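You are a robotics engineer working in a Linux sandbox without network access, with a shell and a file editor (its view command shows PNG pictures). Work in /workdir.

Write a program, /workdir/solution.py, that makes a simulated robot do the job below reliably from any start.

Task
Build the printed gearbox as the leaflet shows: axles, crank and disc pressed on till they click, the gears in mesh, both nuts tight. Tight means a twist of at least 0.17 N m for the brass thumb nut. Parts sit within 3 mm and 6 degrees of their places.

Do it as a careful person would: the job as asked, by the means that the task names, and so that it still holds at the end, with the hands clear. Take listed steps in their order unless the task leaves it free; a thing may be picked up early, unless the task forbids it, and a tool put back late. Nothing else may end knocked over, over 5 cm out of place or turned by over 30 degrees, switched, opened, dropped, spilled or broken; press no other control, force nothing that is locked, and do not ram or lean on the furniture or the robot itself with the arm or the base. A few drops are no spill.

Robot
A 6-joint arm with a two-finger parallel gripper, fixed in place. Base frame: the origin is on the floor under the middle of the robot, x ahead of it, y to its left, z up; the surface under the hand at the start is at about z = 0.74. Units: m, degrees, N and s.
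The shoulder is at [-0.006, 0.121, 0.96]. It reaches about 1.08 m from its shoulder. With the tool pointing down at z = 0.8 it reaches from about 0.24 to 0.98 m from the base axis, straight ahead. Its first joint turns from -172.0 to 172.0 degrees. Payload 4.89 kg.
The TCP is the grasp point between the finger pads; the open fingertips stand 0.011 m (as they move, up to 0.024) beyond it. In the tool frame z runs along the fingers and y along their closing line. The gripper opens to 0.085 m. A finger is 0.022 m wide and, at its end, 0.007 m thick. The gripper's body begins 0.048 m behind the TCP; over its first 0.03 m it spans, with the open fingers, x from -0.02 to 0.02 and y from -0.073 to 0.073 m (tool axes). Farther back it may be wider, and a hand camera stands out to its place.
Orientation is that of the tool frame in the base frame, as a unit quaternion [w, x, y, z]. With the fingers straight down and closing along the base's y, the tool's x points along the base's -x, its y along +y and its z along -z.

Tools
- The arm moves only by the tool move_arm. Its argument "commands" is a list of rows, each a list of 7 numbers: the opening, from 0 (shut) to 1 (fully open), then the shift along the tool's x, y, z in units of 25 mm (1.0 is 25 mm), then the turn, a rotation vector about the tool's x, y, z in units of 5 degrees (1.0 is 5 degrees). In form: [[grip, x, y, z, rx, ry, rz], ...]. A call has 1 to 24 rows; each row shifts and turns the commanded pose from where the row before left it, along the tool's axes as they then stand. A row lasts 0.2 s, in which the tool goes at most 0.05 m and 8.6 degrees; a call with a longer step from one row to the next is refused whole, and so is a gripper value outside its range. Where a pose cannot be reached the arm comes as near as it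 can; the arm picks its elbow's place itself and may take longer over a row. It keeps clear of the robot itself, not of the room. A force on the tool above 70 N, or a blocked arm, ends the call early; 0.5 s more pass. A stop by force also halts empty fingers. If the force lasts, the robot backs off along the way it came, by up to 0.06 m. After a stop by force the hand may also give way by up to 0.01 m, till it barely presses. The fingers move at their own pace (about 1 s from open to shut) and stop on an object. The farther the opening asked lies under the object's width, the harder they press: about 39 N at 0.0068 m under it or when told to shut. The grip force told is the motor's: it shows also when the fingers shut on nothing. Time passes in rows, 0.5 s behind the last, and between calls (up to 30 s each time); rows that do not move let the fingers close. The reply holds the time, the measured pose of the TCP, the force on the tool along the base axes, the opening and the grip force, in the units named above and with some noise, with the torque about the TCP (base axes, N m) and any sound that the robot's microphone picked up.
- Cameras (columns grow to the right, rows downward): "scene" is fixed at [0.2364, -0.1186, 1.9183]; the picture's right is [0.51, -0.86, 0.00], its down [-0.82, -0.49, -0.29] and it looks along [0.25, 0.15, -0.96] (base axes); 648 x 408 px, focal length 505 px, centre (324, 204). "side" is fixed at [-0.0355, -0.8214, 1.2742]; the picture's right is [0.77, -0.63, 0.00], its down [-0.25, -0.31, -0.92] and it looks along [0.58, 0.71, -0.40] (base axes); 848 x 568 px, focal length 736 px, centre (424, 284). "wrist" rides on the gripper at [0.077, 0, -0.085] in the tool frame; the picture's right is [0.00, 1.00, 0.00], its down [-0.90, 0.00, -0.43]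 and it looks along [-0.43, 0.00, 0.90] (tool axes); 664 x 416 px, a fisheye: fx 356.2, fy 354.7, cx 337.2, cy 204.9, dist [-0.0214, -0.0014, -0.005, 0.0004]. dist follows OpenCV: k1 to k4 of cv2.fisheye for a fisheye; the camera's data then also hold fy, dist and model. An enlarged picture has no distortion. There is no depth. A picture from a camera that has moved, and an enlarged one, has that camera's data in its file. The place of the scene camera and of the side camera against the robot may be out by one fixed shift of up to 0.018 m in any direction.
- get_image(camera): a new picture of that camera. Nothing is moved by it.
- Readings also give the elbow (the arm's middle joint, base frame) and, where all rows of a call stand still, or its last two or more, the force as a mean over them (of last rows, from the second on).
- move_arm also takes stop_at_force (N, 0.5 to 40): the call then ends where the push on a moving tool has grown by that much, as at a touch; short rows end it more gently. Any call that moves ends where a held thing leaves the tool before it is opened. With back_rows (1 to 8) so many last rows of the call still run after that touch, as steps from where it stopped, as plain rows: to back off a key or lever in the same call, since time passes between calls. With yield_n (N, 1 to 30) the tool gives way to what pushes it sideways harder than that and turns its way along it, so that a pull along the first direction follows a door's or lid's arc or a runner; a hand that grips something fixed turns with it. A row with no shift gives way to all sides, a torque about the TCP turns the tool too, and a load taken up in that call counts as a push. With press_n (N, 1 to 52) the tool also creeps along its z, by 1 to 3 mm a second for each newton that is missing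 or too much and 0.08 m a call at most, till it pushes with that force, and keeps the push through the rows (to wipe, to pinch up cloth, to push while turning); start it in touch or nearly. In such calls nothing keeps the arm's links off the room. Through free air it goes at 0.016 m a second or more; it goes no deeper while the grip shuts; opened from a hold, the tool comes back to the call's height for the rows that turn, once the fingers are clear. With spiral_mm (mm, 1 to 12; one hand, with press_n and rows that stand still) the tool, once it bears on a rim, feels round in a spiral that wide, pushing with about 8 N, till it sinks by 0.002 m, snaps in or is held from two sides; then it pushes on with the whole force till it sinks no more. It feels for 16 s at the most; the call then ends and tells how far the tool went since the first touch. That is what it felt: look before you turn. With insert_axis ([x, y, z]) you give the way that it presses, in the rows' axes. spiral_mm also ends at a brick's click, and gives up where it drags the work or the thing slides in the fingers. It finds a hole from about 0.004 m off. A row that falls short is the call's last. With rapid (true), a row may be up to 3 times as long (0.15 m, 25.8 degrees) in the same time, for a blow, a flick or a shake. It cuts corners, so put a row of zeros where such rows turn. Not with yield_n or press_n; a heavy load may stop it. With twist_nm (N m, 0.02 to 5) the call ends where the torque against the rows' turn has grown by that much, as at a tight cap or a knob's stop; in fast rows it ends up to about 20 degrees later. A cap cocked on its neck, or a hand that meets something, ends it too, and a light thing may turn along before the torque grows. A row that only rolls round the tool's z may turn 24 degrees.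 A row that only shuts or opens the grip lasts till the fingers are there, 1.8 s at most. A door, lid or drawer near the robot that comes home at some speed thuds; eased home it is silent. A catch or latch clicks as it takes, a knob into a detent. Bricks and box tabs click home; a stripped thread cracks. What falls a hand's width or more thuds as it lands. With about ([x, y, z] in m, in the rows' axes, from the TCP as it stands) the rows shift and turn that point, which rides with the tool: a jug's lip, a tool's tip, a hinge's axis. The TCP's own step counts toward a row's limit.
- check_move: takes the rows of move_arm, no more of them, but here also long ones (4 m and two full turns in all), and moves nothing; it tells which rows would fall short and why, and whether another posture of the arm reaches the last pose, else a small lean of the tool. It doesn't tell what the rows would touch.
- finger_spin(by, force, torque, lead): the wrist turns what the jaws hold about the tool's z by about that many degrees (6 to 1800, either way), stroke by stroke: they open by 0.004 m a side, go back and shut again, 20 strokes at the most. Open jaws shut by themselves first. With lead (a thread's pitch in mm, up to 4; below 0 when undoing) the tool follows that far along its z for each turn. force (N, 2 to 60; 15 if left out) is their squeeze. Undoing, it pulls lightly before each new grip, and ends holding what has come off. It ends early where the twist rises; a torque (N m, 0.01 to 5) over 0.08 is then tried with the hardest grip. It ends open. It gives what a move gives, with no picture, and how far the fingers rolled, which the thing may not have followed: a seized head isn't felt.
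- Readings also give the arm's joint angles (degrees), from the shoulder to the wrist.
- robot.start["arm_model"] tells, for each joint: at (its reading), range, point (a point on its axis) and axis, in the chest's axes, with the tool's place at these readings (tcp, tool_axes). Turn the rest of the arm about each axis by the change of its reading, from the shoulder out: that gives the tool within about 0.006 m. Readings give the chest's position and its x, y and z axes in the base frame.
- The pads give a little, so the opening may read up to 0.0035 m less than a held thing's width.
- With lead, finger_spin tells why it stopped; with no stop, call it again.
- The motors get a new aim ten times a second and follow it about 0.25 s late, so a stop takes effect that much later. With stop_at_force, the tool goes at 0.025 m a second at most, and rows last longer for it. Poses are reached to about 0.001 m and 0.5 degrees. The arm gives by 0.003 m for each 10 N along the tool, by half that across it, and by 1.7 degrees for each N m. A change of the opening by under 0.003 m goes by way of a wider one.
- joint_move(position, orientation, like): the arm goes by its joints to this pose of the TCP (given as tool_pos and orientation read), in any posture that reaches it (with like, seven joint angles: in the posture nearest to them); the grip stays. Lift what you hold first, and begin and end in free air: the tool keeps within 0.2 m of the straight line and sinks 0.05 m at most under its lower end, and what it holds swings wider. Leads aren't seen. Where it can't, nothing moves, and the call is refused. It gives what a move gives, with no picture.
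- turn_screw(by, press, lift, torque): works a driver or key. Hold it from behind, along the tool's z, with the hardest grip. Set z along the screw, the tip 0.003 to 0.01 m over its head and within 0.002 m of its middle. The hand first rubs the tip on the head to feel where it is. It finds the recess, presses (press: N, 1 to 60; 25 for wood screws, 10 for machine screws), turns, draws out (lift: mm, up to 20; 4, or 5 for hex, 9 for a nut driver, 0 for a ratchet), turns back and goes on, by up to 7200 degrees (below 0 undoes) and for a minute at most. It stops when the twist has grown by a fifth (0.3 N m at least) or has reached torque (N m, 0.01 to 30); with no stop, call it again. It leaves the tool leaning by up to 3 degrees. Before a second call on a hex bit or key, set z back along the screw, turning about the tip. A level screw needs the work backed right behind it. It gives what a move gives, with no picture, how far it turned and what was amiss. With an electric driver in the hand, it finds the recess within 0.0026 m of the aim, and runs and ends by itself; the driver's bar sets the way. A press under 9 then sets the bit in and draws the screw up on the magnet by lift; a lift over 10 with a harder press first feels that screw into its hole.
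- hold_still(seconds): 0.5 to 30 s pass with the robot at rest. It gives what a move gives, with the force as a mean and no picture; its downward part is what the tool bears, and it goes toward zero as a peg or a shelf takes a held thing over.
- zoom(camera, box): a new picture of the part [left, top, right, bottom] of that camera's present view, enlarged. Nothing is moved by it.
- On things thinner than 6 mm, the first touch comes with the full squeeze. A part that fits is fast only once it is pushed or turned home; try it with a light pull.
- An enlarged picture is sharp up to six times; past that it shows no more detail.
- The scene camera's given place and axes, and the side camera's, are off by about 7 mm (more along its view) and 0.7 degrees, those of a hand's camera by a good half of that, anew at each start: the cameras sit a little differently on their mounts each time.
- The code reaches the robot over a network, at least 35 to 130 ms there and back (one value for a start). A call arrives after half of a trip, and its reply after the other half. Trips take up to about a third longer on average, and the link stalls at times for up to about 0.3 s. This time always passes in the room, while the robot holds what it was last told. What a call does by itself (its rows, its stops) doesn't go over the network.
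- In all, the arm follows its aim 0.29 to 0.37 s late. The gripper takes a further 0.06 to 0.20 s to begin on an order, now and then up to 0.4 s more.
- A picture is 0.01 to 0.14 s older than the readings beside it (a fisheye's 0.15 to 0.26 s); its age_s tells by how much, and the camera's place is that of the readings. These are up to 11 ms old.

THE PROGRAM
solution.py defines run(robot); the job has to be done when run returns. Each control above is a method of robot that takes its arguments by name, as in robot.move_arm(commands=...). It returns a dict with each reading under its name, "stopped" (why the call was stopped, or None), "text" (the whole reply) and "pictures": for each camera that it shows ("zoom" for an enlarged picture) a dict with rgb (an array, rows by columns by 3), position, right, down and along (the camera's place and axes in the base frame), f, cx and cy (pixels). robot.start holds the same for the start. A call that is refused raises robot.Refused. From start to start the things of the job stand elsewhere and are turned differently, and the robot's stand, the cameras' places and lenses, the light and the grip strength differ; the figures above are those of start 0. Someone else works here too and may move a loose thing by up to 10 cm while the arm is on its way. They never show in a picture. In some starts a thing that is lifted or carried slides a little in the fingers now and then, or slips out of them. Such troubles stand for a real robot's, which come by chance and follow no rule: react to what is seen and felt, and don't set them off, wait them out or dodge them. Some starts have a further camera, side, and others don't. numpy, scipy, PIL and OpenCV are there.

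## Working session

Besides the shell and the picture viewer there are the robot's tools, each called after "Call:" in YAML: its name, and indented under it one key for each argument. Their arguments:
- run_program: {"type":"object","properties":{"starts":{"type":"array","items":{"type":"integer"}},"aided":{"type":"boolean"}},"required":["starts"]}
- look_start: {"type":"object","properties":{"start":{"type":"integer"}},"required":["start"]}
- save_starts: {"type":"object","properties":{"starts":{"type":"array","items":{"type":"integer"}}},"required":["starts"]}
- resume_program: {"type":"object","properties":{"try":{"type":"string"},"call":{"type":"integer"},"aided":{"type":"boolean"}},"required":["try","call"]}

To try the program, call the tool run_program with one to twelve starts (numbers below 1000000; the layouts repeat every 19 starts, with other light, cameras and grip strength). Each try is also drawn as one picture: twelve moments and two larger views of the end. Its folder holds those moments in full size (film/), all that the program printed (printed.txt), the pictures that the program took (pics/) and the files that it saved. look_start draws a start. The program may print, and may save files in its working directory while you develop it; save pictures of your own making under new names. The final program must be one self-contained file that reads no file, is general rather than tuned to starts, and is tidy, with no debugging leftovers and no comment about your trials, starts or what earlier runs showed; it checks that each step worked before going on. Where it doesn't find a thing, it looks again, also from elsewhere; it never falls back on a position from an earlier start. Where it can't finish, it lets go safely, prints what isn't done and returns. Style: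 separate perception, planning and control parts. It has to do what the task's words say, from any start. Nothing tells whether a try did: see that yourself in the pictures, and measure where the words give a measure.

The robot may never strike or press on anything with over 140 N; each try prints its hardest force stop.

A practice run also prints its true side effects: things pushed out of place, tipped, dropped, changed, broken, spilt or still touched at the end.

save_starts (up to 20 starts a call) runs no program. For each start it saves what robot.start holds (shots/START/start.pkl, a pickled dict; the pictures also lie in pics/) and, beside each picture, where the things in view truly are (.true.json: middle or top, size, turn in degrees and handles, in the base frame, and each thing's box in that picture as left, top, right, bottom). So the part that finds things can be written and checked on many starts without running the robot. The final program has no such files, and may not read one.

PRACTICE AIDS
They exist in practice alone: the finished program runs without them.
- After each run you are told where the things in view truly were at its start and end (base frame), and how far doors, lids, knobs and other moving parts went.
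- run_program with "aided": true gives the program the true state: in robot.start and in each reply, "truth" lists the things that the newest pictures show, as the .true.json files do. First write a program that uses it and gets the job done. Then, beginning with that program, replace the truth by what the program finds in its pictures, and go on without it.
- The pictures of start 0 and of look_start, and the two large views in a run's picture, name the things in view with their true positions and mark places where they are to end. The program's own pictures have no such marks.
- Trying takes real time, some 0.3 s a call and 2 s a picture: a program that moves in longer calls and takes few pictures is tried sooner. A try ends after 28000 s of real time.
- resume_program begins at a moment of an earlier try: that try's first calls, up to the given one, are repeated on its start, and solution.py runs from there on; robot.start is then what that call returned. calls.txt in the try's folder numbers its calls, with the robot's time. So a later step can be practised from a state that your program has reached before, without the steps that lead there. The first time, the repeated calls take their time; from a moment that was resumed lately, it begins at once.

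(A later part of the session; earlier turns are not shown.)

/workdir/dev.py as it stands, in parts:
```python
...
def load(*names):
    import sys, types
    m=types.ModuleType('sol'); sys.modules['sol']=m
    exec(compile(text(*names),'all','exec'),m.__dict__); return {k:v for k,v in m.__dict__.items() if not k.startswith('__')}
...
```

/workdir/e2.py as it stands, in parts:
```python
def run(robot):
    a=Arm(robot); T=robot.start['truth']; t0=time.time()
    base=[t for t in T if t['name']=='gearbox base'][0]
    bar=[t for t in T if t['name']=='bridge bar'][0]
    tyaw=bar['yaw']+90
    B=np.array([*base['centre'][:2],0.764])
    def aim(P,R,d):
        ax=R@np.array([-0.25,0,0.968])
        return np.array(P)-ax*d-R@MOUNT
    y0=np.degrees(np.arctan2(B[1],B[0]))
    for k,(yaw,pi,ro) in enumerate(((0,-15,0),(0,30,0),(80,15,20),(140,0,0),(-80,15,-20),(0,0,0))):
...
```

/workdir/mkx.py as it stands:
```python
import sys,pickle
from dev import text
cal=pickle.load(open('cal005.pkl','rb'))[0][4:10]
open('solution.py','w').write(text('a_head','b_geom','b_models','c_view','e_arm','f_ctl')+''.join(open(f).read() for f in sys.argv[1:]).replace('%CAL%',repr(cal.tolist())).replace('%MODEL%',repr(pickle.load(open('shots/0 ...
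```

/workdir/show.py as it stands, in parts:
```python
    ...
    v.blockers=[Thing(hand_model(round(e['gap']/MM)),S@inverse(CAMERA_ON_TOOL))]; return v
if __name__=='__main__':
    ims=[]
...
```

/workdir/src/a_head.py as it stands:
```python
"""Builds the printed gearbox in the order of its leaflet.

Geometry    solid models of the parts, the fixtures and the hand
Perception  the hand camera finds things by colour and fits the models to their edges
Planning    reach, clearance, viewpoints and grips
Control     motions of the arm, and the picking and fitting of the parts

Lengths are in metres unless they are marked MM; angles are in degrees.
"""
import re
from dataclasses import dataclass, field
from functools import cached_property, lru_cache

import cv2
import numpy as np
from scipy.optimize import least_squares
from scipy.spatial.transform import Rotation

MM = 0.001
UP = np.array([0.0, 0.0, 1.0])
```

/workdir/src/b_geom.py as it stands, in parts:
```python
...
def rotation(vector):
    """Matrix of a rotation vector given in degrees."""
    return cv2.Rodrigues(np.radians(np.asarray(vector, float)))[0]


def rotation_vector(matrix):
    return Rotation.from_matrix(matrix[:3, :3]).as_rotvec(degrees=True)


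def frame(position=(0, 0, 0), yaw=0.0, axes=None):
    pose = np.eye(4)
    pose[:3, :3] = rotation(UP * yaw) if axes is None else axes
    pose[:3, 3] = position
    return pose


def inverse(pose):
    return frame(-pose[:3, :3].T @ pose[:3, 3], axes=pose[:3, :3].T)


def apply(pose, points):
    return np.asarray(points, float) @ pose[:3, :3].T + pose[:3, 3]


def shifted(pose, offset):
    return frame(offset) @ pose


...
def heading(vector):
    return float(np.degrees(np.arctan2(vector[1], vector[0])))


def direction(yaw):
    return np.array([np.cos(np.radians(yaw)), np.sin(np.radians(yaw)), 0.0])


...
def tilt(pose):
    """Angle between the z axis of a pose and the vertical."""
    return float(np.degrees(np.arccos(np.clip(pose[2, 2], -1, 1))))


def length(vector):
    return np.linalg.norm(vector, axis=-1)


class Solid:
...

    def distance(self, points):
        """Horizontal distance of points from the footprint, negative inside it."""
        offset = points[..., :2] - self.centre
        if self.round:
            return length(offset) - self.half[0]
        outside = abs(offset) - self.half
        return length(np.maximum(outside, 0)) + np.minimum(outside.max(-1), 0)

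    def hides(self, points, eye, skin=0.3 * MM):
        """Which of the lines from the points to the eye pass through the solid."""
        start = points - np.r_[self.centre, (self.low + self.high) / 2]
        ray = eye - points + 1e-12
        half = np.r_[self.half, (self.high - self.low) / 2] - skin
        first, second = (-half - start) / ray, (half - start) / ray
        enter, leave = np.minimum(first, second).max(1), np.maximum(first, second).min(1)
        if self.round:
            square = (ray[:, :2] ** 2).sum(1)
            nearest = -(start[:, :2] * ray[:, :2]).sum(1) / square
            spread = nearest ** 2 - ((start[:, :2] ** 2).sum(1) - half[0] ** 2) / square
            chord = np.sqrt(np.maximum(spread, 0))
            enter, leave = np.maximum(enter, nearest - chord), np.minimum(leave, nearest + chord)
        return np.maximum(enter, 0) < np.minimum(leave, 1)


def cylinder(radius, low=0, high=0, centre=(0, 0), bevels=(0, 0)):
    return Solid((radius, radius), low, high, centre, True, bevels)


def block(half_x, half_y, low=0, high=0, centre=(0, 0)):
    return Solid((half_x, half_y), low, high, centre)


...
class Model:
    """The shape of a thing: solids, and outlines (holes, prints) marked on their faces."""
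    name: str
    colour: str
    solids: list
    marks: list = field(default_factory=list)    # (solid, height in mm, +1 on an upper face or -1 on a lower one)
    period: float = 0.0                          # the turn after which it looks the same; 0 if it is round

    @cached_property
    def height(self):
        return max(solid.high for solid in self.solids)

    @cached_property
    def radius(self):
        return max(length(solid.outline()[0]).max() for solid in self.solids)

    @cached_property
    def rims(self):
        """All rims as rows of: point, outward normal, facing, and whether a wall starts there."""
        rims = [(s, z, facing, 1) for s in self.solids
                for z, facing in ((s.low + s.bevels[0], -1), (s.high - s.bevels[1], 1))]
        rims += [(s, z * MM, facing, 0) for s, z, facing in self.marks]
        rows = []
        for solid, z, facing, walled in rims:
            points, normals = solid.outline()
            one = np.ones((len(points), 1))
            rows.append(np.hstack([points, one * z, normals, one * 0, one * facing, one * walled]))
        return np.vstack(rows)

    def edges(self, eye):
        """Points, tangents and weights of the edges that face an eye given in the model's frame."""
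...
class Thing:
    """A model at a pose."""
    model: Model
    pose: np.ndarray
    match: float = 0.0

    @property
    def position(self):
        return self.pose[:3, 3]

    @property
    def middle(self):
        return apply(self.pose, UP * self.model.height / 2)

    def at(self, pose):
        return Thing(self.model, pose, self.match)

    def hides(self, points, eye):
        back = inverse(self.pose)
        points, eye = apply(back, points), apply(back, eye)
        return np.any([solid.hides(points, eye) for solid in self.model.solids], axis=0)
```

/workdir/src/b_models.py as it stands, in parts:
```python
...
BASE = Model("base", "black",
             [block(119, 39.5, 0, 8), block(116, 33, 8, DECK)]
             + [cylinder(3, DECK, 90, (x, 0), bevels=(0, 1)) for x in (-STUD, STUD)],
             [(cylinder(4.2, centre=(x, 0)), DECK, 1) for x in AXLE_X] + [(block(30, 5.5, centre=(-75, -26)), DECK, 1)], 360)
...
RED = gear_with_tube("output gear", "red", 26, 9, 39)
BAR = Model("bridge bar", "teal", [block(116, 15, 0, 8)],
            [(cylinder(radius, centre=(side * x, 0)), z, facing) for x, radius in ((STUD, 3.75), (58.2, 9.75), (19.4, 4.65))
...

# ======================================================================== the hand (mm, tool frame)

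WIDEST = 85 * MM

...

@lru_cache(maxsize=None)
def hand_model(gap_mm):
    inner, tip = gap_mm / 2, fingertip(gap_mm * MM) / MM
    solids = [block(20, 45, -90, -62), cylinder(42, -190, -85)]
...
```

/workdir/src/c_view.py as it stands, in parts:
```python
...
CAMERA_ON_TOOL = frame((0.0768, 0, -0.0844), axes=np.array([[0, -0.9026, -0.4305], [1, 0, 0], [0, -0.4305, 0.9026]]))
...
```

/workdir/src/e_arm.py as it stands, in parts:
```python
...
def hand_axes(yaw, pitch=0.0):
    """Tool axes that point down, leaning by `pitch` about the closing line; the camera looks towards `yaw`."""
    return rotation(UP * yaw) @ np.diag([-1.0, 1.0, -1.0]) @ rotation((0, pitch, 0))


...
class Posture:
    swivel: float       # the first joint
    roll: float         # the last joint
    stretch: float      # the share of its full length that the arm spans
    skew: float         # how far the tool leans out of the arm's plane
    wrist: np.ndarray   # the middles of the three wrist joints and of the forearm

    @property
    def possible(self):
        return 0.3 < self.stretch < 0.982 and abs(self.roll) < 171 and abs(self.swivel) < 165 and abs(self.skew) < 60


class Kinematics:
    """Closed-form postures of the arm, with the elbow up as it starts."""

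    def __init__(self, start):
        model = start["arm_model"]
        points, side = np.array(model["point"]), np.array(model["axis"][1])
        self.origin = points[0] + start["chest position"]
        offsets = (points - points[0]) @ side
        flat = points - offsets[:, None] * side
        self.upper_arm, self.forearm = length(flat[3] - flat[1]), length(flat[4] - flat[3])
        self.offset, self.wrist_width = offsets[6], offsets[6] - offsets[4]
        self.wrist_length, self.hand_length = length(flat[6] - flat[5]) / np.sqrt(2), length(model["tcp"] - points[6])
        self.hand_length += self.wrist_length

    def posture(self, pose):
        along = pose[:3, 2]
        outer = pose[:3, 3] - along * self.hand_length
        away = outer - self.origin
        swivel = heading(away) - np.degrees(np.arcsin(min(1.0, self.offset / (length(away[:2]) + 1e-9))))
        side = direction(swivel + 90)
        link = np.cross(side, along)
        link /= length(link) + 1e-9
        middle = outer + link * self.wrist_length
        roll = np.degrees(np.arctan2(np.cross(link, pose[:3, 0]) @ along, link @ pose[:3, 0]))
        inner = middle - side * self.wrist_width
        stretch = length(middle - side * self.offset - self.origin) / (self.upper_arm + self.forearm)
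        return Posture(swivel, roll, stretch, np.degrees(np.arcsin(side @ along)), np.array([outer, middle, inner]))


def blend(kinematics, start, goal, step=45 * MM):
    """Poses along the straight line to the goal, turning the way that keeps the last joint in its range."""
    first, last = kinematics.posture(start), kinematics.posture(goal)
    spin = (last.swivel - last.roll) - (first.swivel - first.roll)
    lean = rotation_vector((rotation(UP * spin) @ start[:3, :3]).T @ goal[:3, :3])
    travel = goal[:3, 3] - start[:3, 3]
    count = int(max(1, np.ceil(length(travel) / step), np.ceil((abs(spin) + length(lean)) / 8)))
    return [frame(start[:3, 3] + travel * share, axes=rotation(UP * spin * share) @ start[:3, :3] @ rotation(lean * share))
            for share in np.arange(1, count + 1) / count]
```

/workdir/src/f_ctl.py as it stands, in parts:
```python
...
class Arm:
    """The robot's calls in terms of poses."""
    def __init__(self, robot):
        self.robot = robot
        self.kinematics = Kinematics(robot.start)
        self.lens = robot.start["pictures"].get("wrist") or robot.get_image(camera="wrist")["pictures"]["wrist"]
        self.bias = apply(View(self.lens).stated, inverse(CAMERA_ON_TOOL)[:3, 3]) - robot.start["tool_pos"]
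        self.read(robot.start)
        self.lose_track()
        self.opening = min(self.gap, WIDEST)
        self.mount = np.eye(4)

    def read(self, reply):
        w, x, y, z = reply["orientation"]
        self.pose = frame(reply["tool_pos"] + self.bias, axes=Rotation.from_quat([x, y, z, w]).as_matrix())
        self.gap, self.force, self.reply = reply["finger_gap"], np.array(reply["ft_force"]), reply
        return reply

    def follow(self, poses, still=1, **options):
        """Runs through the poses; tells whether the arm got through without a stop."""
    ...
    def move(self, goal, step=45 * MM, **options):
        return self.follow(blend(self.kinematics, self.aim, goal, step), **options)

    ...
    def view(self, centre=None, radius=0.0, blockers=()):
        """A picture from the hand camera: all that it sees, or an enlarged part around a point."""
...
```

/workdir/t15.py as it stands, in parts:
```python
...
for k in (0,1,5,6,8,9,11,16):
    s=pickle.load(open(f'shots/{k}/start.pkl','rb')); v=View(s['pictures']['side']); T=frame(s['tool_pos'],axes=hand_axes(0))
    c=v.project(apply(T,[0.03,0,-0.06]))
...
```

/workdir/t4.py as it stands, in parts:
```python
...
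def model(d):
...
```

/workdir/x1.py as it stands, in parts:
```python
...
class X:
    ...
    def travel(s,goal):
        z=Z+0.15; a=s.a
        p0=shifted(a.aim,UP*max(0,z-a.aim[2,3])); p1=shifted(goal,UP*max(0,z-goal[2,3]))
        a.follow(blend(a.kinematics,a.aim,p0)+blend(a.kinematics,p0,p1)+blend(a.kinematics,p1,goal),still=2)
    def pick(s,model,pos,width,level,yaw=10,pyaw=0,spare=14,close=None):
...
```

View /workdir/v/a.png

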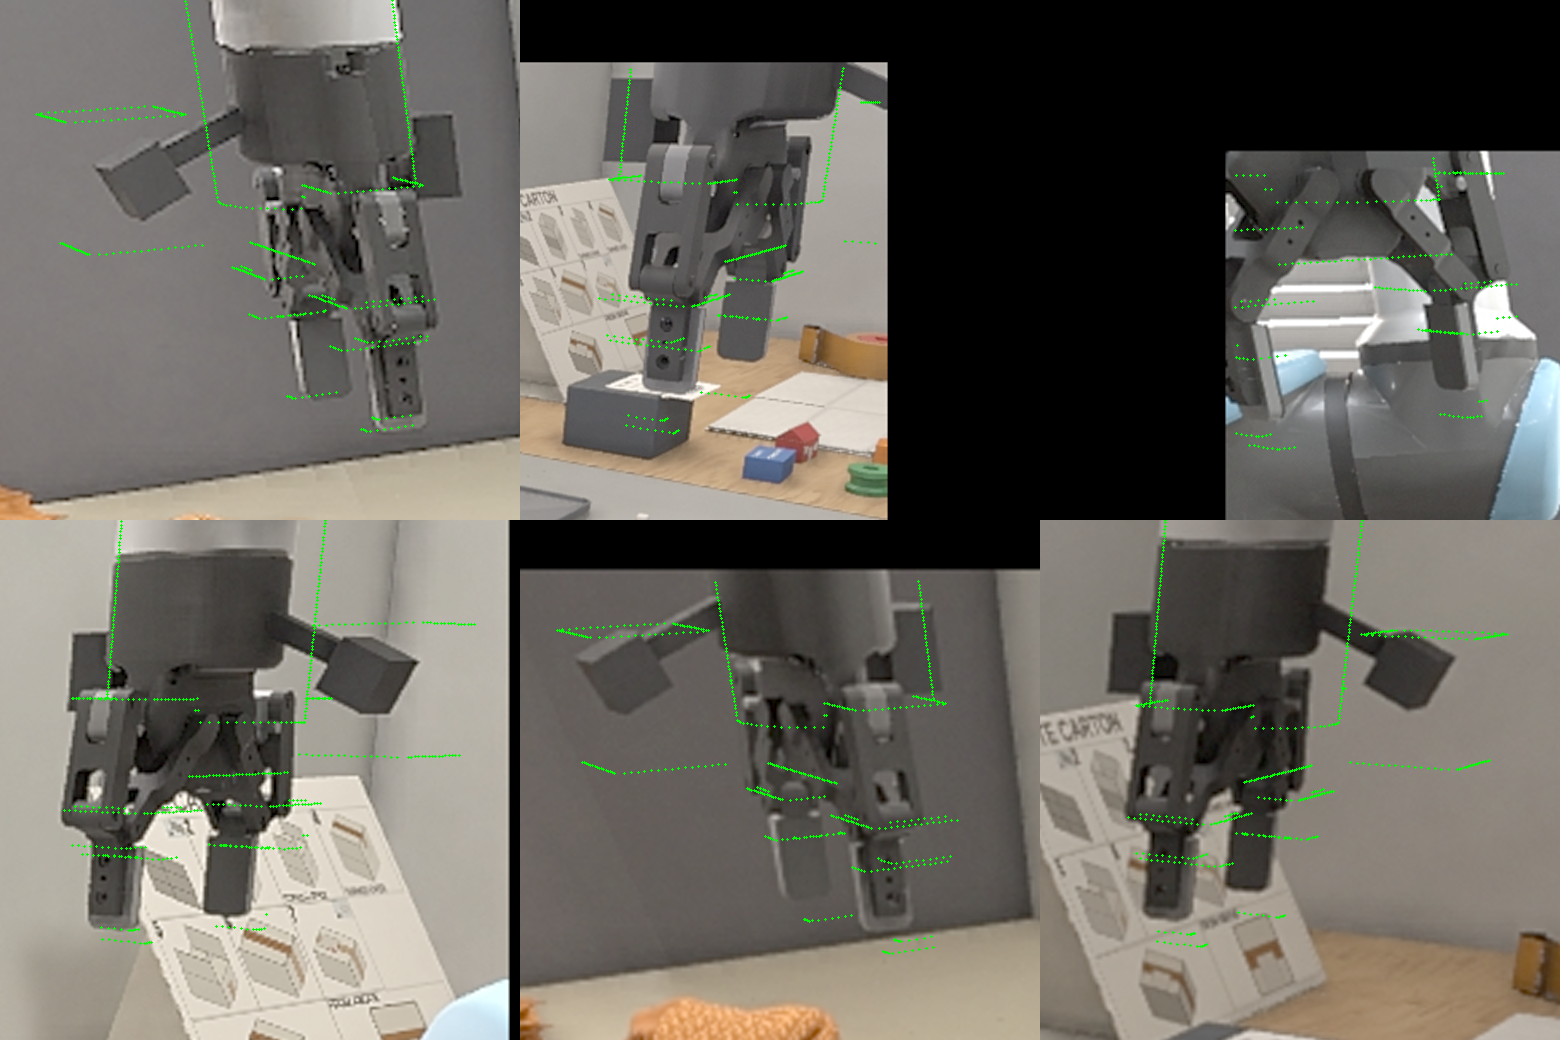

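```bash
cd /workdir && python - <<'E'
s=open('src/b_geom.py').read()
s=s.replace('''    def hides(self, points, eye, skin=0.3 * MM):''','''    def surface(self, spacing):
        """Points that cover the walls and both faces."""
        runs = [np.linspace(-half, half, int(2 * half / spacing) + 2) for half in self.half]
        face = np.stack(np.meshgrid(*runs), -1).reshape(-1, 2)
        if self.round:
            radius = self.half[0] - self.distance(self.centre + self.half * [1, 0])
            rim = np.array([direction(a)[:2] for a in np.linspace(0, 360, int(7 * radius / spacing) + 5, False)]) * radius
            face = np.vstack([face[length(face) < radius], rim])
        else:
            rim = face[(abs(face) == self.half).any(1)]
        levels = np.linspace(self.low, self.high, int((self.high - self.low) / spacing) + 2)
        layers = [(face if z in (self.low, self.high) else rim, z) for z in levels]
        return np.vstack([np.column_stack([layer + self.centre, np.full(len(layer), z)]) for layer, z in layers])

    def hides(self, points, eye, skin=0.3 * MM):''')
s=s.replace('''    @cached_property
    def rims(self):''','''    @cached_property
    def cloud(self):
        return np.vstack([solid.surface(4 * MM if solid.half.min() < 30 * MM else 10 * MM) for solid in self.solids])

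    def distance(self, points):
        """Distance of points from the model, negative inside it."""
        nearest = np.full(len(points), np.inf)
        for solid in self.solids:
            across, upward = solid.distance(points), np.maximum(solid.low - points[:, 2], points[:, 2] - solid.high)
            outside = np.hypot(np.maximum(across, 0), np.maximum(upward, 0))
            nearest = np.minimum(nearest, outside + np.minimum(np.maximum(across, upward), 0))
        return nearest

    @cached_property
    def rims(self):''')
s=s.replace('''    def at(self, pose):''','''    @property
    def yaw(self):
        return heading(self.pose[:3, 1]) - 90

    @property
    def cloud(self):
        return apply(self.pose, self.model.cloud)

    def at(self, pose):''')
open('src/b_geom.py','w').write(s)
s=open('src/b_models.py').read()
s=s.replace('''

# ======================================================================== the hand''','''

def tray(name, *fittings):
    rims = [block(2.5, 144, 6, 11, (x, 0)) for x in (-107, 107)] + [block(109.5, 2.5, 6, 11, (0, y)) for y in (-141.5, 141.5)]
    return Model(name, "grey", [block(109.5, 144, 0, 6), *rims, *fittings], period=360)


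AXLE_TRAY = tray("axle tray", block(11, 105, 6, 21.5, (68, 0)), *(cylinder(3, 6, 18, (0, y)) for y in (50, 100)))
BAR_TRAY = tray("bar tray", *(block(20, 4, 6, 18, (85, y)) for y in (-81, 81)))
LEAFLET = Model("leaflet", "cream", [block(151, 205, -3, 0, (151, 0))], period=360)
LEANING_BACK = frame(axes=rotation((0, -60, 0)))
RACK_PLACES = [(68, y, 6) for y in (-90, -30, 30, 90)]


# ======================================================================== the hand''')
s+='''

HOUSING = Model("camera and its bracket", "black", [block(20, 20, -122, -78, (82, 0)), block(16, 8, -135, -105, (52, 0)),
                                                    block(14, 26, -135, -88, (-50, 0)), cylinder(46, -200, -150)])
'''
open('src/b_models.py','w').write(s)
s=open('src/e_arm.py').read()
a=s.index("    @property\n    def possible"); b=s.index("class Kinematics")
s=s[:a]+'''    def possible(self, slack=0.0):
        return (0.185 < self.stretch < 0.982 + 0.006 * slack and self.reach > 0.2 and abs(self.roll) < 170 + 2 * slack
                and abs(self.swivel) < 165 and abs(self.skew) < 60)


'''+s[b:]
s=s.replace("    skew: float  ","    reach: float        # the distance of the wrist from the first joint's axis\n    skew: float  ").replace("the middles of the three wrist joints and of the forearm","the middles of the three wrist joints")
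s=s.replace("        return Posture(swivel, roll, stretch, np.degrees(np.arcsin(side @ along)), np.array([outer, middle, inner]))","        skew = np.degrees(np.arcsin(side @ along))\n        return Posture(swivel, roll, stretch, length(away[:2]), skew, np.array([outer, middle, inner]))")
s=s[:s.index("\n\ndef blend")]+'''
    def blend(self, start, goal, step=45 * MM):
        """Poses on the way to the goal: round the first joint, with the last one turning evenly within its range."""
        first, last = self.posture(start), self.posture(goal)
        spin = (last.swivel - last.roll) - (first.swivel - first.roll)
        lean = rotation_vector((rotation(UP * spin) @ start[:3, :3]).T @ goal[:3, :3])
        ends = np.array([(heading(away), length(away[:2]), away[2]) for away in np.array([start, goal])[:, :3, 3] - self.origin])

        def between(share):
            angle, radius, z = ends[0] + (ends[1] - ends[0]) * share
            pose = frame(self.origin + direction(angle) * radius + UP * z,
                         axes=rotation(UP * spin * share) @ start[:3, :3] @ rotation(lean * share))
            return pose @ frame(yaw=first.roll + (last.roll - first.roll) * share - self.posture(pose).roll)

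        count = 1
        while True:
            poses = [between(share) for share in np.linspace(0, 1, count + 1)]
            steps = [inverse(before) @ after for before, after in zip(poses, poses[1:])]
            excess = max(max(length(one[:3, 3]) / step, length(rotation_vector(one)) / 8) for one in steps)
            if excess <= 1.001:
                return poses[1:]
            count = int(np.ceil(count * excess))

    def drawn_in(self, pose, by=0.0):
        """The pose brought nearer to the robot by at least so much, and till it is within reach."""
        inward = -direction(heading(pose[:3, 3] - self.origin))
        pose = shifted(pose, inward * np.clip(self.posture(pose).reach - 0.35, 0, by))
        while self.posture(pose).stretch > 0.982 and self.posture(pose).reach > 0.35:
            pose = shifted(pose, inward * 5 * MM)
        return pose


class Space:
    """The things that the hand has to keep clear of."""

    def __init__(self, kinematics, table, things):
        self.kinematics, self.table, self.things = kinematics, table, things
        self.points = np.vstack([thing.cloud for thing in things] + [np.zeros((0, 3))])

    def room(self, pose, gap, load=None, above=-np.inf):
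        """The least distance of the hand, the wrist and a load from the table and from what stands `above` a level."""
        hand, wrist = hand_model(round(gap / MM)), self.kinematics.posture(pose).wrist
        points = self.points[self.points[:, 2] > above]
        local = apply(inverse(pose), points)
        near = local[(abs(local[:, :2]) < (0.13, 0.11)).all(1) & (local[:, 2] < 0.05) & (local[:, 2] > -0.22)]
        high = points[points[:, 2] > wrist[:, 2].min() - 0.09]
        gaps = [hand.distance(near), HOUSING.distance(near) - 3 * MM, length(high[:, None] - wrist).ravel() - 0.07]
        if above < self.table:
            corners = apply(pose, np.vstack([hand.corners, HOUSING.corners]))
            gaps += [corners[:, 2] - self.table, wrist[:, 2] - 0.07 - self.table]
        if load is not None:
            near = local[length(local - load.middle) < load.model.radius + load.model.height + 0.02]
            gaps.append(load.model.distance(apply(inverse(load.pose), near)))
        return np.concatenate(gaps + [[0.03]]).min()

    def level_to_pass(self, start, goal, width):
        """The top of the highest thing, the leaflet aside, near the way between two poses."""
        track = np.array([pose[:2, 3] for pose in [start, *self.kinematics.blend(start, goal)]])
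        tops = [self.table]
        for thing in self.things:
            if thing.model is not LEAFLET and length(track - thing.middle[:2]).min() < thing.model.radius + width:
                tops.append(thing.cloud[:, 2].max())
        return max(tops)

    def route(self, start, goal, gap, load=None, step=45 * MM):
        """Poses that lead up, over everything and down to the goal; None if there is no clear way."""
        corners = hand_model(round(gap / MM)).corners
        if load is not None:
            corners = np.vstack([corners, load.cloud])
        level = self.level_to_pass(start, goal, 0.12 if load is None else 0.08 + load.model.radius) + 0.02

        def raised(pose, extra, inward):
            lack = level + extra - apply(pose, corners)[:, 2].min()
            return self.kinematics.drawn_in(shifted(pose, UP * max(0, lack)), inward)

        for extra, inward in ((0, 0), (0.04, 0), (0, 0.1), (0.05, 0.2), (0.1, 0.3), (0.1, 0.5)):
            stops = [start, raised(start, extra, 0), raised(start, extra, inward), raised(goal, extra, inward),
                     raised(goal, extra, 0), goal]
            poses = [pose for here, there in zip(stops, stops[1:]) if not np.allclose(here, there)
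                     for pose in self.kinematics.blend(here, there, step)]
            least = min(8 * MM, self.room(start, gap, load) - MM, self.room(goal, gap, load) - MM)
            if all(self.kinematics.posture(pose).possible(slack=2) and self.room(pose, gap, load) > least for pose in poses):
                return poses
        return None

    def lookout(self, target, distance, yaw, pitch=0.0, roll=0.0, bearing=25.0):
        """The pose from which the camera has the target at a distance, `bearing` degrees off the tool's z."""
        axes = hand_axes(yaw, pitch) @ rotation((roll, 0, 0))
        sight = rotation((0, -bearing, 0)) @ UP * distance
        return frame(target - axes @ (CAMERA_ON_TOOL[:3, 3] + sight), axes=axes)

    def free(self, pose, gap=WIDEST):
        return self.kinematics.posture(pose).possible() and self.room(pose, gap) > 20 * MM

    def viewpoints(self, target, distance, yaw, bearing=25.0, blockers=()):
        """Free poses with a clear sight of the target, those nearest to the wish first."""
        choices = product((1, 1.25, 1.55, 2), range(-180, 180, 20), (0, -10, 10, -20, 20, -30, 30))
        for far, turn, pitch in sorted(choices, key=lambda c: c[0] * 3 + abs(c[1]) / 60 + abs(c[2]) / 14):
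            pose = self.lookout(target, distance * far, yaw + turn, pitch, bearing=bearing)
            eye = apply(pose, CAMERA_ON_TOOL[:3, 3])
            if self.free(pose) and not any(thing.hides(target[None], eye)[0] for thing in blockers):
                yield pose
'''
open('src/e_arm.py','w').write(s)
s=open('src/b_geom.py').read()
s=s.replace('''    def distance(self, points):
        """Distance of points from the model''','''    @cached_property
    def corners(self):
        return np.array([(*(solid.centre + solid.half * (x, y)), z) for solid in self.solids
                         for x, y, z in product((-1, 1), (-1, 1), (solid.low, solid.high))])

    def distance(self, points):
        """Distance of points from the model''')
open('src/b_geom.py','w').write(s)
s=open('src/a_head.py').read().replace("lru_cache\n","lru_cache\nfrom itertools import product\n"); open('src/a_head.py','w').write(s)
s=open('src/f_ctl.py').read().replace("blend(self.kinematics, self.aim, goal, step)","self.kinematics.blend(self.aim, goal, step)"); open('src/f_ctl.py','w').write(s)
s=open('x1.py').read().replace("blend(a.kinematics,","a.kinematics.blend("); open('x1.py','w').write(s)
E
cat > x5run.py <<'E'
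import pickle
CAL_VIEWS = ((0, -15, 0, 0.27, 25, 0, 0), (0, 30, 0, 0.27, 20, 0, 0), (0, 0, 0, 0.2, 15, 0, 0), (0, 0, 0, 0.33, 15, 0, .12), (0, 0, 0, 0.33, 15, 0, -.12),
             (80, 15, 20, 0.27, 15, 0, 0), (140, 0, 0, 0.22, 15, 0, 0), (-80, 15, -20, 0.27, 15, 0, 0), (-130, 10, 0, 0.36, 15, 0, 0))
def run(robot):
    a=Arm(robot); T=robot.start['truth']; log=[]
    for k in range(3):
        if any(t['name']=='bridge bar' for t in T) and any(t['name']=='gearbox base' for t in T): break
        T=T+robot.get_image(camera=['scene','side','wrist'][k])['truth']
    base=[t for t in T if t['name']=='gearbox base'][0]; bar=[t for t in T if t['name']=='bridge bar'][0]
    B=frame((*bar['centre'][:2],.74),bar['yaw']+90); yaw=bar['yaw']+90
    leaf=Thing(LEAFLET,B@frame((.075,.25,0))@LEANING_BACK); bs=Thing(BASE,frame((*base['centre'][:2],.74),base['yaw']))
    sp=Space(a.kinematics,.74,[leaf,bs]); a.opening=WIDEST
    def shot(tag,*args):
        v=a.view(*args); log.append(dict(tag=tag,rgb=v.rgb,stated=v.stated,focal=v.focal,centre=v.centre,gap=a.gap,dist=v.fisheye))
    def go(p):
        r=sp.route(a.aim,p,WIDEST)
        if r is None: print('no route'); return False
        a.follow(r,still=2)
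        if length(a.pose[:3,3]-p[:3,3])>.005: print('short',a.reply['text'][-200:])
        return True
    for i,y in enumerate((.67,.26,-.15)):
        for x in (-.36,-.12,.12)[::1 if i%2==0 else -1]:
            if y==.26 and x>0: x=.02
            p=next(sp.viewpoints(apply(B,(x,y,0)),.37,yaw,15),None)
            if p is None: print('none',x,y); continue
            if go(p): shot('survey')
    y0=heading(bs.position-a.kinematics.origin)
    for turn,pitch,roll,d,bear,dx,dy in CAL_VIEWS:
        c=bs.position+UP*.022
        p=sp.lookout(c+direction(y0+90)*dy,d,y0+turn,pitch,roll,bear)
        if not sp.free(p): print('not free',turn,pitch,roll,d); continue
        if go(p): shot('cal',c,.13)
    pickle.dump(dict(log=log,truth=T,bench=B),open('log.pkl','wb'))
E
python mkx.py x5run.py && cat > t16.py <<'E'
from dev import *
import time
globals().update(load('a_head','b_geom','b_models','c_view','e_arm'))
def truth(k):
    T={}
    for g in glob.glob(f'shots/{k}/pics/*.true.json'):
        d=json.load(open(g)); d=d if isinstance(d,list) else d.get('things',d)
        for t in d: T[(t['name'],tuple(t['centre']))]=t
    return list(T.values())
if __name__=='__main__':
  exec(open('x5run.py').read())
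  for k in range(19):
    s=pickle.load(open(f'shots/{k}/start.pkl','rb'));K=Kinematics(s);T=truth(k);t0=time.time()
    base=[t for t in T if t['name']=='gearbox base'][0]; bar=[t for t in T if t['name']=='bridge bar'][0]
    B=frame((*bar['centre'][:2],.74),bar['yaw']+90); yaw=bar['yaw']+90
    leaf=Thing(LEAFLET,B@frame((.075,.25,0))@LEANING_BACK); bs=Thing(BASE,frame((*base['centre'][:2],.74),base['yaw']))
    sp=Space(K,.74,[leaf,bs]); cur=frame(s['tool_pos'],axes=hand_axes(0)); out=[]
    for i,y in enumerate((.67,.26,-.15)):
        for x in (-.36,-.12,.12)[::1 if i%2==0 else -1]:
            if y==.26 and x>0: x=.02
            p=next(sp.viewpoints(apply(B,(x,y,0)),.37,yaw,15)); r=sp.route(cur,p,WIDEST); cur=p
            out.append((len(r) if r is not None else None,round(heading(p[:3,1])-90-yaw),round(180-tilt(p))))
    y0=heading(bs.position-K.origin);o2=[]
    for turn,pitch,roll,d,bear,dx,dy in CAL_VIEWS:
        p=sp.lookout(bs.position+UP*.022+direction(y0+90)*dy,d,y0+turn,pitch,roll,bear)
        if sp.free(p): r=sp.route(cur,p,WIDEST); cur=p; o2.append(len(r) if r else None)
        else: o2.append('x')
    print(k,str(out).replace(' ',''),o2,round(time.time()-t0,1))
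E
python t16.py
```

```text
0 [(3,0,0),(6,0,0),(6,0,0),(11,0,0),(4,0,0),(6,0,0),(12,0,0),(6,0,0),(6,0,0)] [16, 7, 4, 4, 6, 12, 11, 33, 8] 0.5
1 [(5,0,0),(6,0,0),(4,0,20),(10,0,0),(4,0,0),(6,0,0),(11,0,0),(6,0,0),(5,0,10)] [15, 6, 4, 4, 6, 12, 9, 31, 7] 0.4
2 [(4,0,0),(6,0,0),(5,0,10),(11,0,0),(4,0,0),(6,0,0),(12,0,0),(6,0,0),(5,0,10)] [16, 6, 4, 4, 6, 12, 10, 31, 8] 0.5
3 [(3,0,0),(6,0,0),(5,0,10),(11,0,0),(4,0,0),(6,0,0),(12,0,0),(6,0,0),(5,0,10)] [14, 6, 4, 4, 6, 12, 9, 31, 7] 0.4
4 [(2,0,0),(6,0,0),(5,0,10),(10,0,0),(4,0,0),(6,0,0),(12,0,0),(6,0,0),(5,0,10)] [16, 6, 4, 4, 6, 12, 9, 31, 8] 0.4
5 [(18,0,0),(6,0,0),(4,0,20),(10,0,0),(4,0,0),(6,0,0),(11,0,0),(6,0,0),(5,0,10)] [16, 6, 4, 4, 6, 12, 9, 31, 7] 0.5
6 [(15,0,0),(6,0,0),(6,0,0),(10,0,0),(4,0,0),(6,0,0),(11,0,0),(5,0,10),(4,-20,30)] [10, 'x', 3, 4, 6, 12, 9, 31, 7] 0.5
7 [(8,0,0),(6,0,0),(5,0,10),(11,0,0),(4,0,0),(6,0,0),(12,0,0),(6,0,0),(6,0,0)] [14, 6, 4, 4, 6, 12, 9, 31, 8] 0.5
8 [(16,0,0),(6,0,0),(5,0,10),(10,0,0),(4,0,0),(6,0,0),(11,0,0),(6,0,0),(4,0,20)] [14, 6, 4, 4, 6, 12, 9, 31, 7] 0.5
9 [(2,0,0),(6,0,0),(6,0,0),(11,0,0),(4,0,0),(6,0,0),(13,0,0),(6,0,0),(6,0,0)] [15, 6, 4, 4, 6, 12, 10, 32, 8] 0.5
10 [(21,0,0),(6,0,0),(5,0,10),(11,0,0),(4,0,0),(6,0,0),(12,0,0),(6,0,0),(5,0,10)] [13, 6, 4, 4, 6, 12, 9, 31, 7] 0.5
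11 [(17,0,0),(6,0,0),(5,0,10),(11,0,0),(4,0,0),(6,0,0),(12,0,0),(6,0,0),(5,0,10)] [14, 6, 4, 4, 6, 12, 10, 32, 8] 0.5
12 [(6,0,0),(6,0,0),(4,0,20),(10,0,0),(4,0,0),(6,0,0),(11,0,0),(6,0,0),(5,0,10)] [13, 6, 4, 4, 6, 12, 9, 31, 7] 0.4
13 [(6,0,0),(6,0,0),(5,0,10),(11,0,0),(4,0,0),(6,0,0),(11,0,0),(6,0,0),(6,0,0)] [14, 6, 4, 4, 6, 12, 9, 31, 7] 0.4
14 [(3,0,0),(6,0,0),(5,20,10),(10,0,0),(4,0,0),(6,0,0),(11,0,0),(6,0,0),(5,0,10)] [13, 6, 4, 4, 6, 12, 9, 31, 7] 0.4
15 [(9,0,0),(6,0,0),(5,0,10),(11,0,0),(4,0,0),(6,0,0),(12,0,0),(6,0,0),(5,0,10)] [14, 6, 4, 4, 6, 12, 9, 31, 7] 0.5
16 [(13,0,0),(6,0,0),(6,0,0),(11,0,0),(4,0,0),(6,0,0),(12,0,0),(6,0,0),(6,0,0)] [16, 6, 4, 4, 6, 12, 10, 32, 8] 0.5
17 [(9,0,0),(6,0,0),(5,20,10),(10,0,0),(4,0,0),(6,0,0),(11,0,0),(6,0,0),(4,0,20)] [14, 6, 4, 4, 6, 12, 9, 31, 7] 0.5
18 [(4,0,0),(6,0,0),(5,0,10),(10,0,0),(4,0,0),(6,0,0),(12,0,0),(6,0,0),(5,0,10)] [17, 6, 4, 4, 6, 12, 10, 32, 8] 0.4
```

```bash
cd /workdir && ls -la . src runs && wc -l src/*.py
```

```text
.:
total 204
drwxr-xr-x  8 agent agent  4096 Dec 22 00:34 .
drwxr-xr-x 22 root  root   4096 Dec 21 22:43 ..
-rw-r--r--  1 agent agent   482 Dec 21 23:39 cal005.pkl
-rw-r--r--  1 agent agent  1040 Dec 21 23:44 dev.py
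-rw-r--r--  1 agent agent   625 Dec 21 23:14 e1.py
-rw-r--r--  1 agent agent  2006 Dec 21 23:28 e2.py
-rw-r--r--  1 agent agent  2483 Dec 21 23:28 lib0.py
-rw-r--r--  1 agent agent   344 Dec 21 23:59 mkx.py
-rw-r--r--  1 agent agent   600 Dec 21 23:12 mont.py
drwxr-xr-x  2 agent agent  4096 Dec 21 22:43 pics
drwxr-xr-x 14 agent agent  4096 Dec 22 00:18 runs
drwxr-xr-x 21 agent agent  4096 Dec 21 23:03 shots
-rw-r--r--  1 agent agent   901 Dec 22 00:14 show.py
-rw-r--r--  1 agent agent 39878 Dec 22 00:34 solution.py
drwxr-xr-x  2 agent agent  4096 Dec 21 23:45 src
drwxr-xr-x  3 agent agent  4096 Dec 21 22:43 start0
-rw-r--r--  1 agent agent   484 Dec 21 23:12 t1.py
-rw-r--r--  1 agent agent  3811 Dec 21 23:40 t10.py
-rw-r--r--  1 agent agent   489 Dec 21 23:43 t11.py
-rw-r--r--  1 agent agent   651 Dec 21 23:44 t12.py
-rw-r--r--  1 agent agent   586 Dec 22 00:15 t13.py
-rw-r--r--  1 agent agent  2593 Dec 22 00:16 t14.py
-rw-r--r--  1 agent agent   711 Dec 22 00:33 t15.py
-rw-r--r--  1 agent agent  1601 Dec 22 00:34 t16.py
-rw-r--r--  1 agent agent   474 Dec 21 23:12 t2.py
-rw-r--r--  1 agent agent   330 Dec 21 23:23 t3.py
-rw-r--r--  1 agent agent  3021 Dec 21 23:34 t4.py
-rw-r--r--  1 agent agent   418 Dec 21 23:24 t5.py
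-rw-r--r--  1 agent agent   201 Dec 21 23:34 t6.py
-rw-r--r--  1 agent agent   763 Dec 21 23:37 t7.py
-rw-r--r--  1 agent agent  1802 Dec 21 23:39 t8.py
-rw-r--r--  1 agent agent  3103 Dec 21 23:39 t9.py
drwxr-xr-x  2 agent agent  4096 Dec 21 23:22 v
-rw-r--r--  1 agent agent  2202 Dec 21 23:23 vis0.py
-rw-r--r--  1 agent agent  5209 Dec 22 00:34 x1.py
-rw-r--r--  1 agent agent  2144 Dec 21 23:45 x1run.py
-rw-r--r--  1 agent agent   899 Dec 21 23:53 x2run.py
-rw-r--r--  1 agent agent  2163 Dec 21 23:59 x3run.py
-rw-r--r--  1 agent agent  3871 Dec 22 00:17 x4run.py
-rw-r--r--  1 agent agent  1989 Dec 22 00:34 x5run.py

runs:
total 56
drwxr-xr-x 14 agent agent 4096 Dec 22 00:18 .
drwxr-xr-x  8 agent agent 4096 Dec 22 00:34 ..
drwxr-xr-x  4 agent agent 4096 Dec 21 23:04 002_start0
drwxr-xr-x  4 agent agent 4096 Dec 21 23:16 003_start0
drwxr-xr-x  4 agent agent 4096 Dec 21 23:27 004_start0
drwxr-xr-x  4 agent agent 4096 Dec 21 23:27 004_start1
drwxr-xr-x  4 agent agent 4096 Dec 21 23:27 004_start4
drwxr-xr-x  4 agent agent 4096 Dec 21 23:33 005_start0
drwxr-xr-x  4 agent agent 4096 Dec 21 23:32 005_start1
drwxr-xr-x  4 agent agent 4096 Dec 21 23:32 005_start4
drwxr-xr-x  4 agent agent 4096 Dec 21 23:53 006_start0
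drwxr-xr-x  4 agent agent 4096 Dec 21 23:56 007_start0
drwxr-xr-x  4 agent agent 4096 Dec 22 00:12 008_start0
drwxr-xr-x  4 agent agent 4096 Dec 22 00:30 009_start0

src:
total 64
drwxr-xr-x 2 agent agent 4096 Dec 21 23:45 .
drwxr-xr-x 8 agent agent 4096 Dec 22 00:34 ..
-rw-r--r-- 1 agent agent  702 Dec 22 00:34 a_head.py
-rw-r--r-- 1 agent agent 9903 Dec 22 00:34 b_geom.py
-rw-r--r-- 1 agent agent 4208 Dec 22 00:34 b_models.py
-rw-r--r-- 1 agent agent 9976 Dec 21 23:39 c_view.py
-rw-r--r-- 1 agent agent 8639 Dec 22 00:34 e_arm.py
-rw-r--r-- 1 agent agent 4461 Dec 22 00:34 f_ctl.py
   21 src/a_head.py
  241 src/b_geom.py
   84 src/b_models.py
  200 src/c_view.py
  153 src/e_arm.py
   91 src/f_ctl.py
  790 total
```

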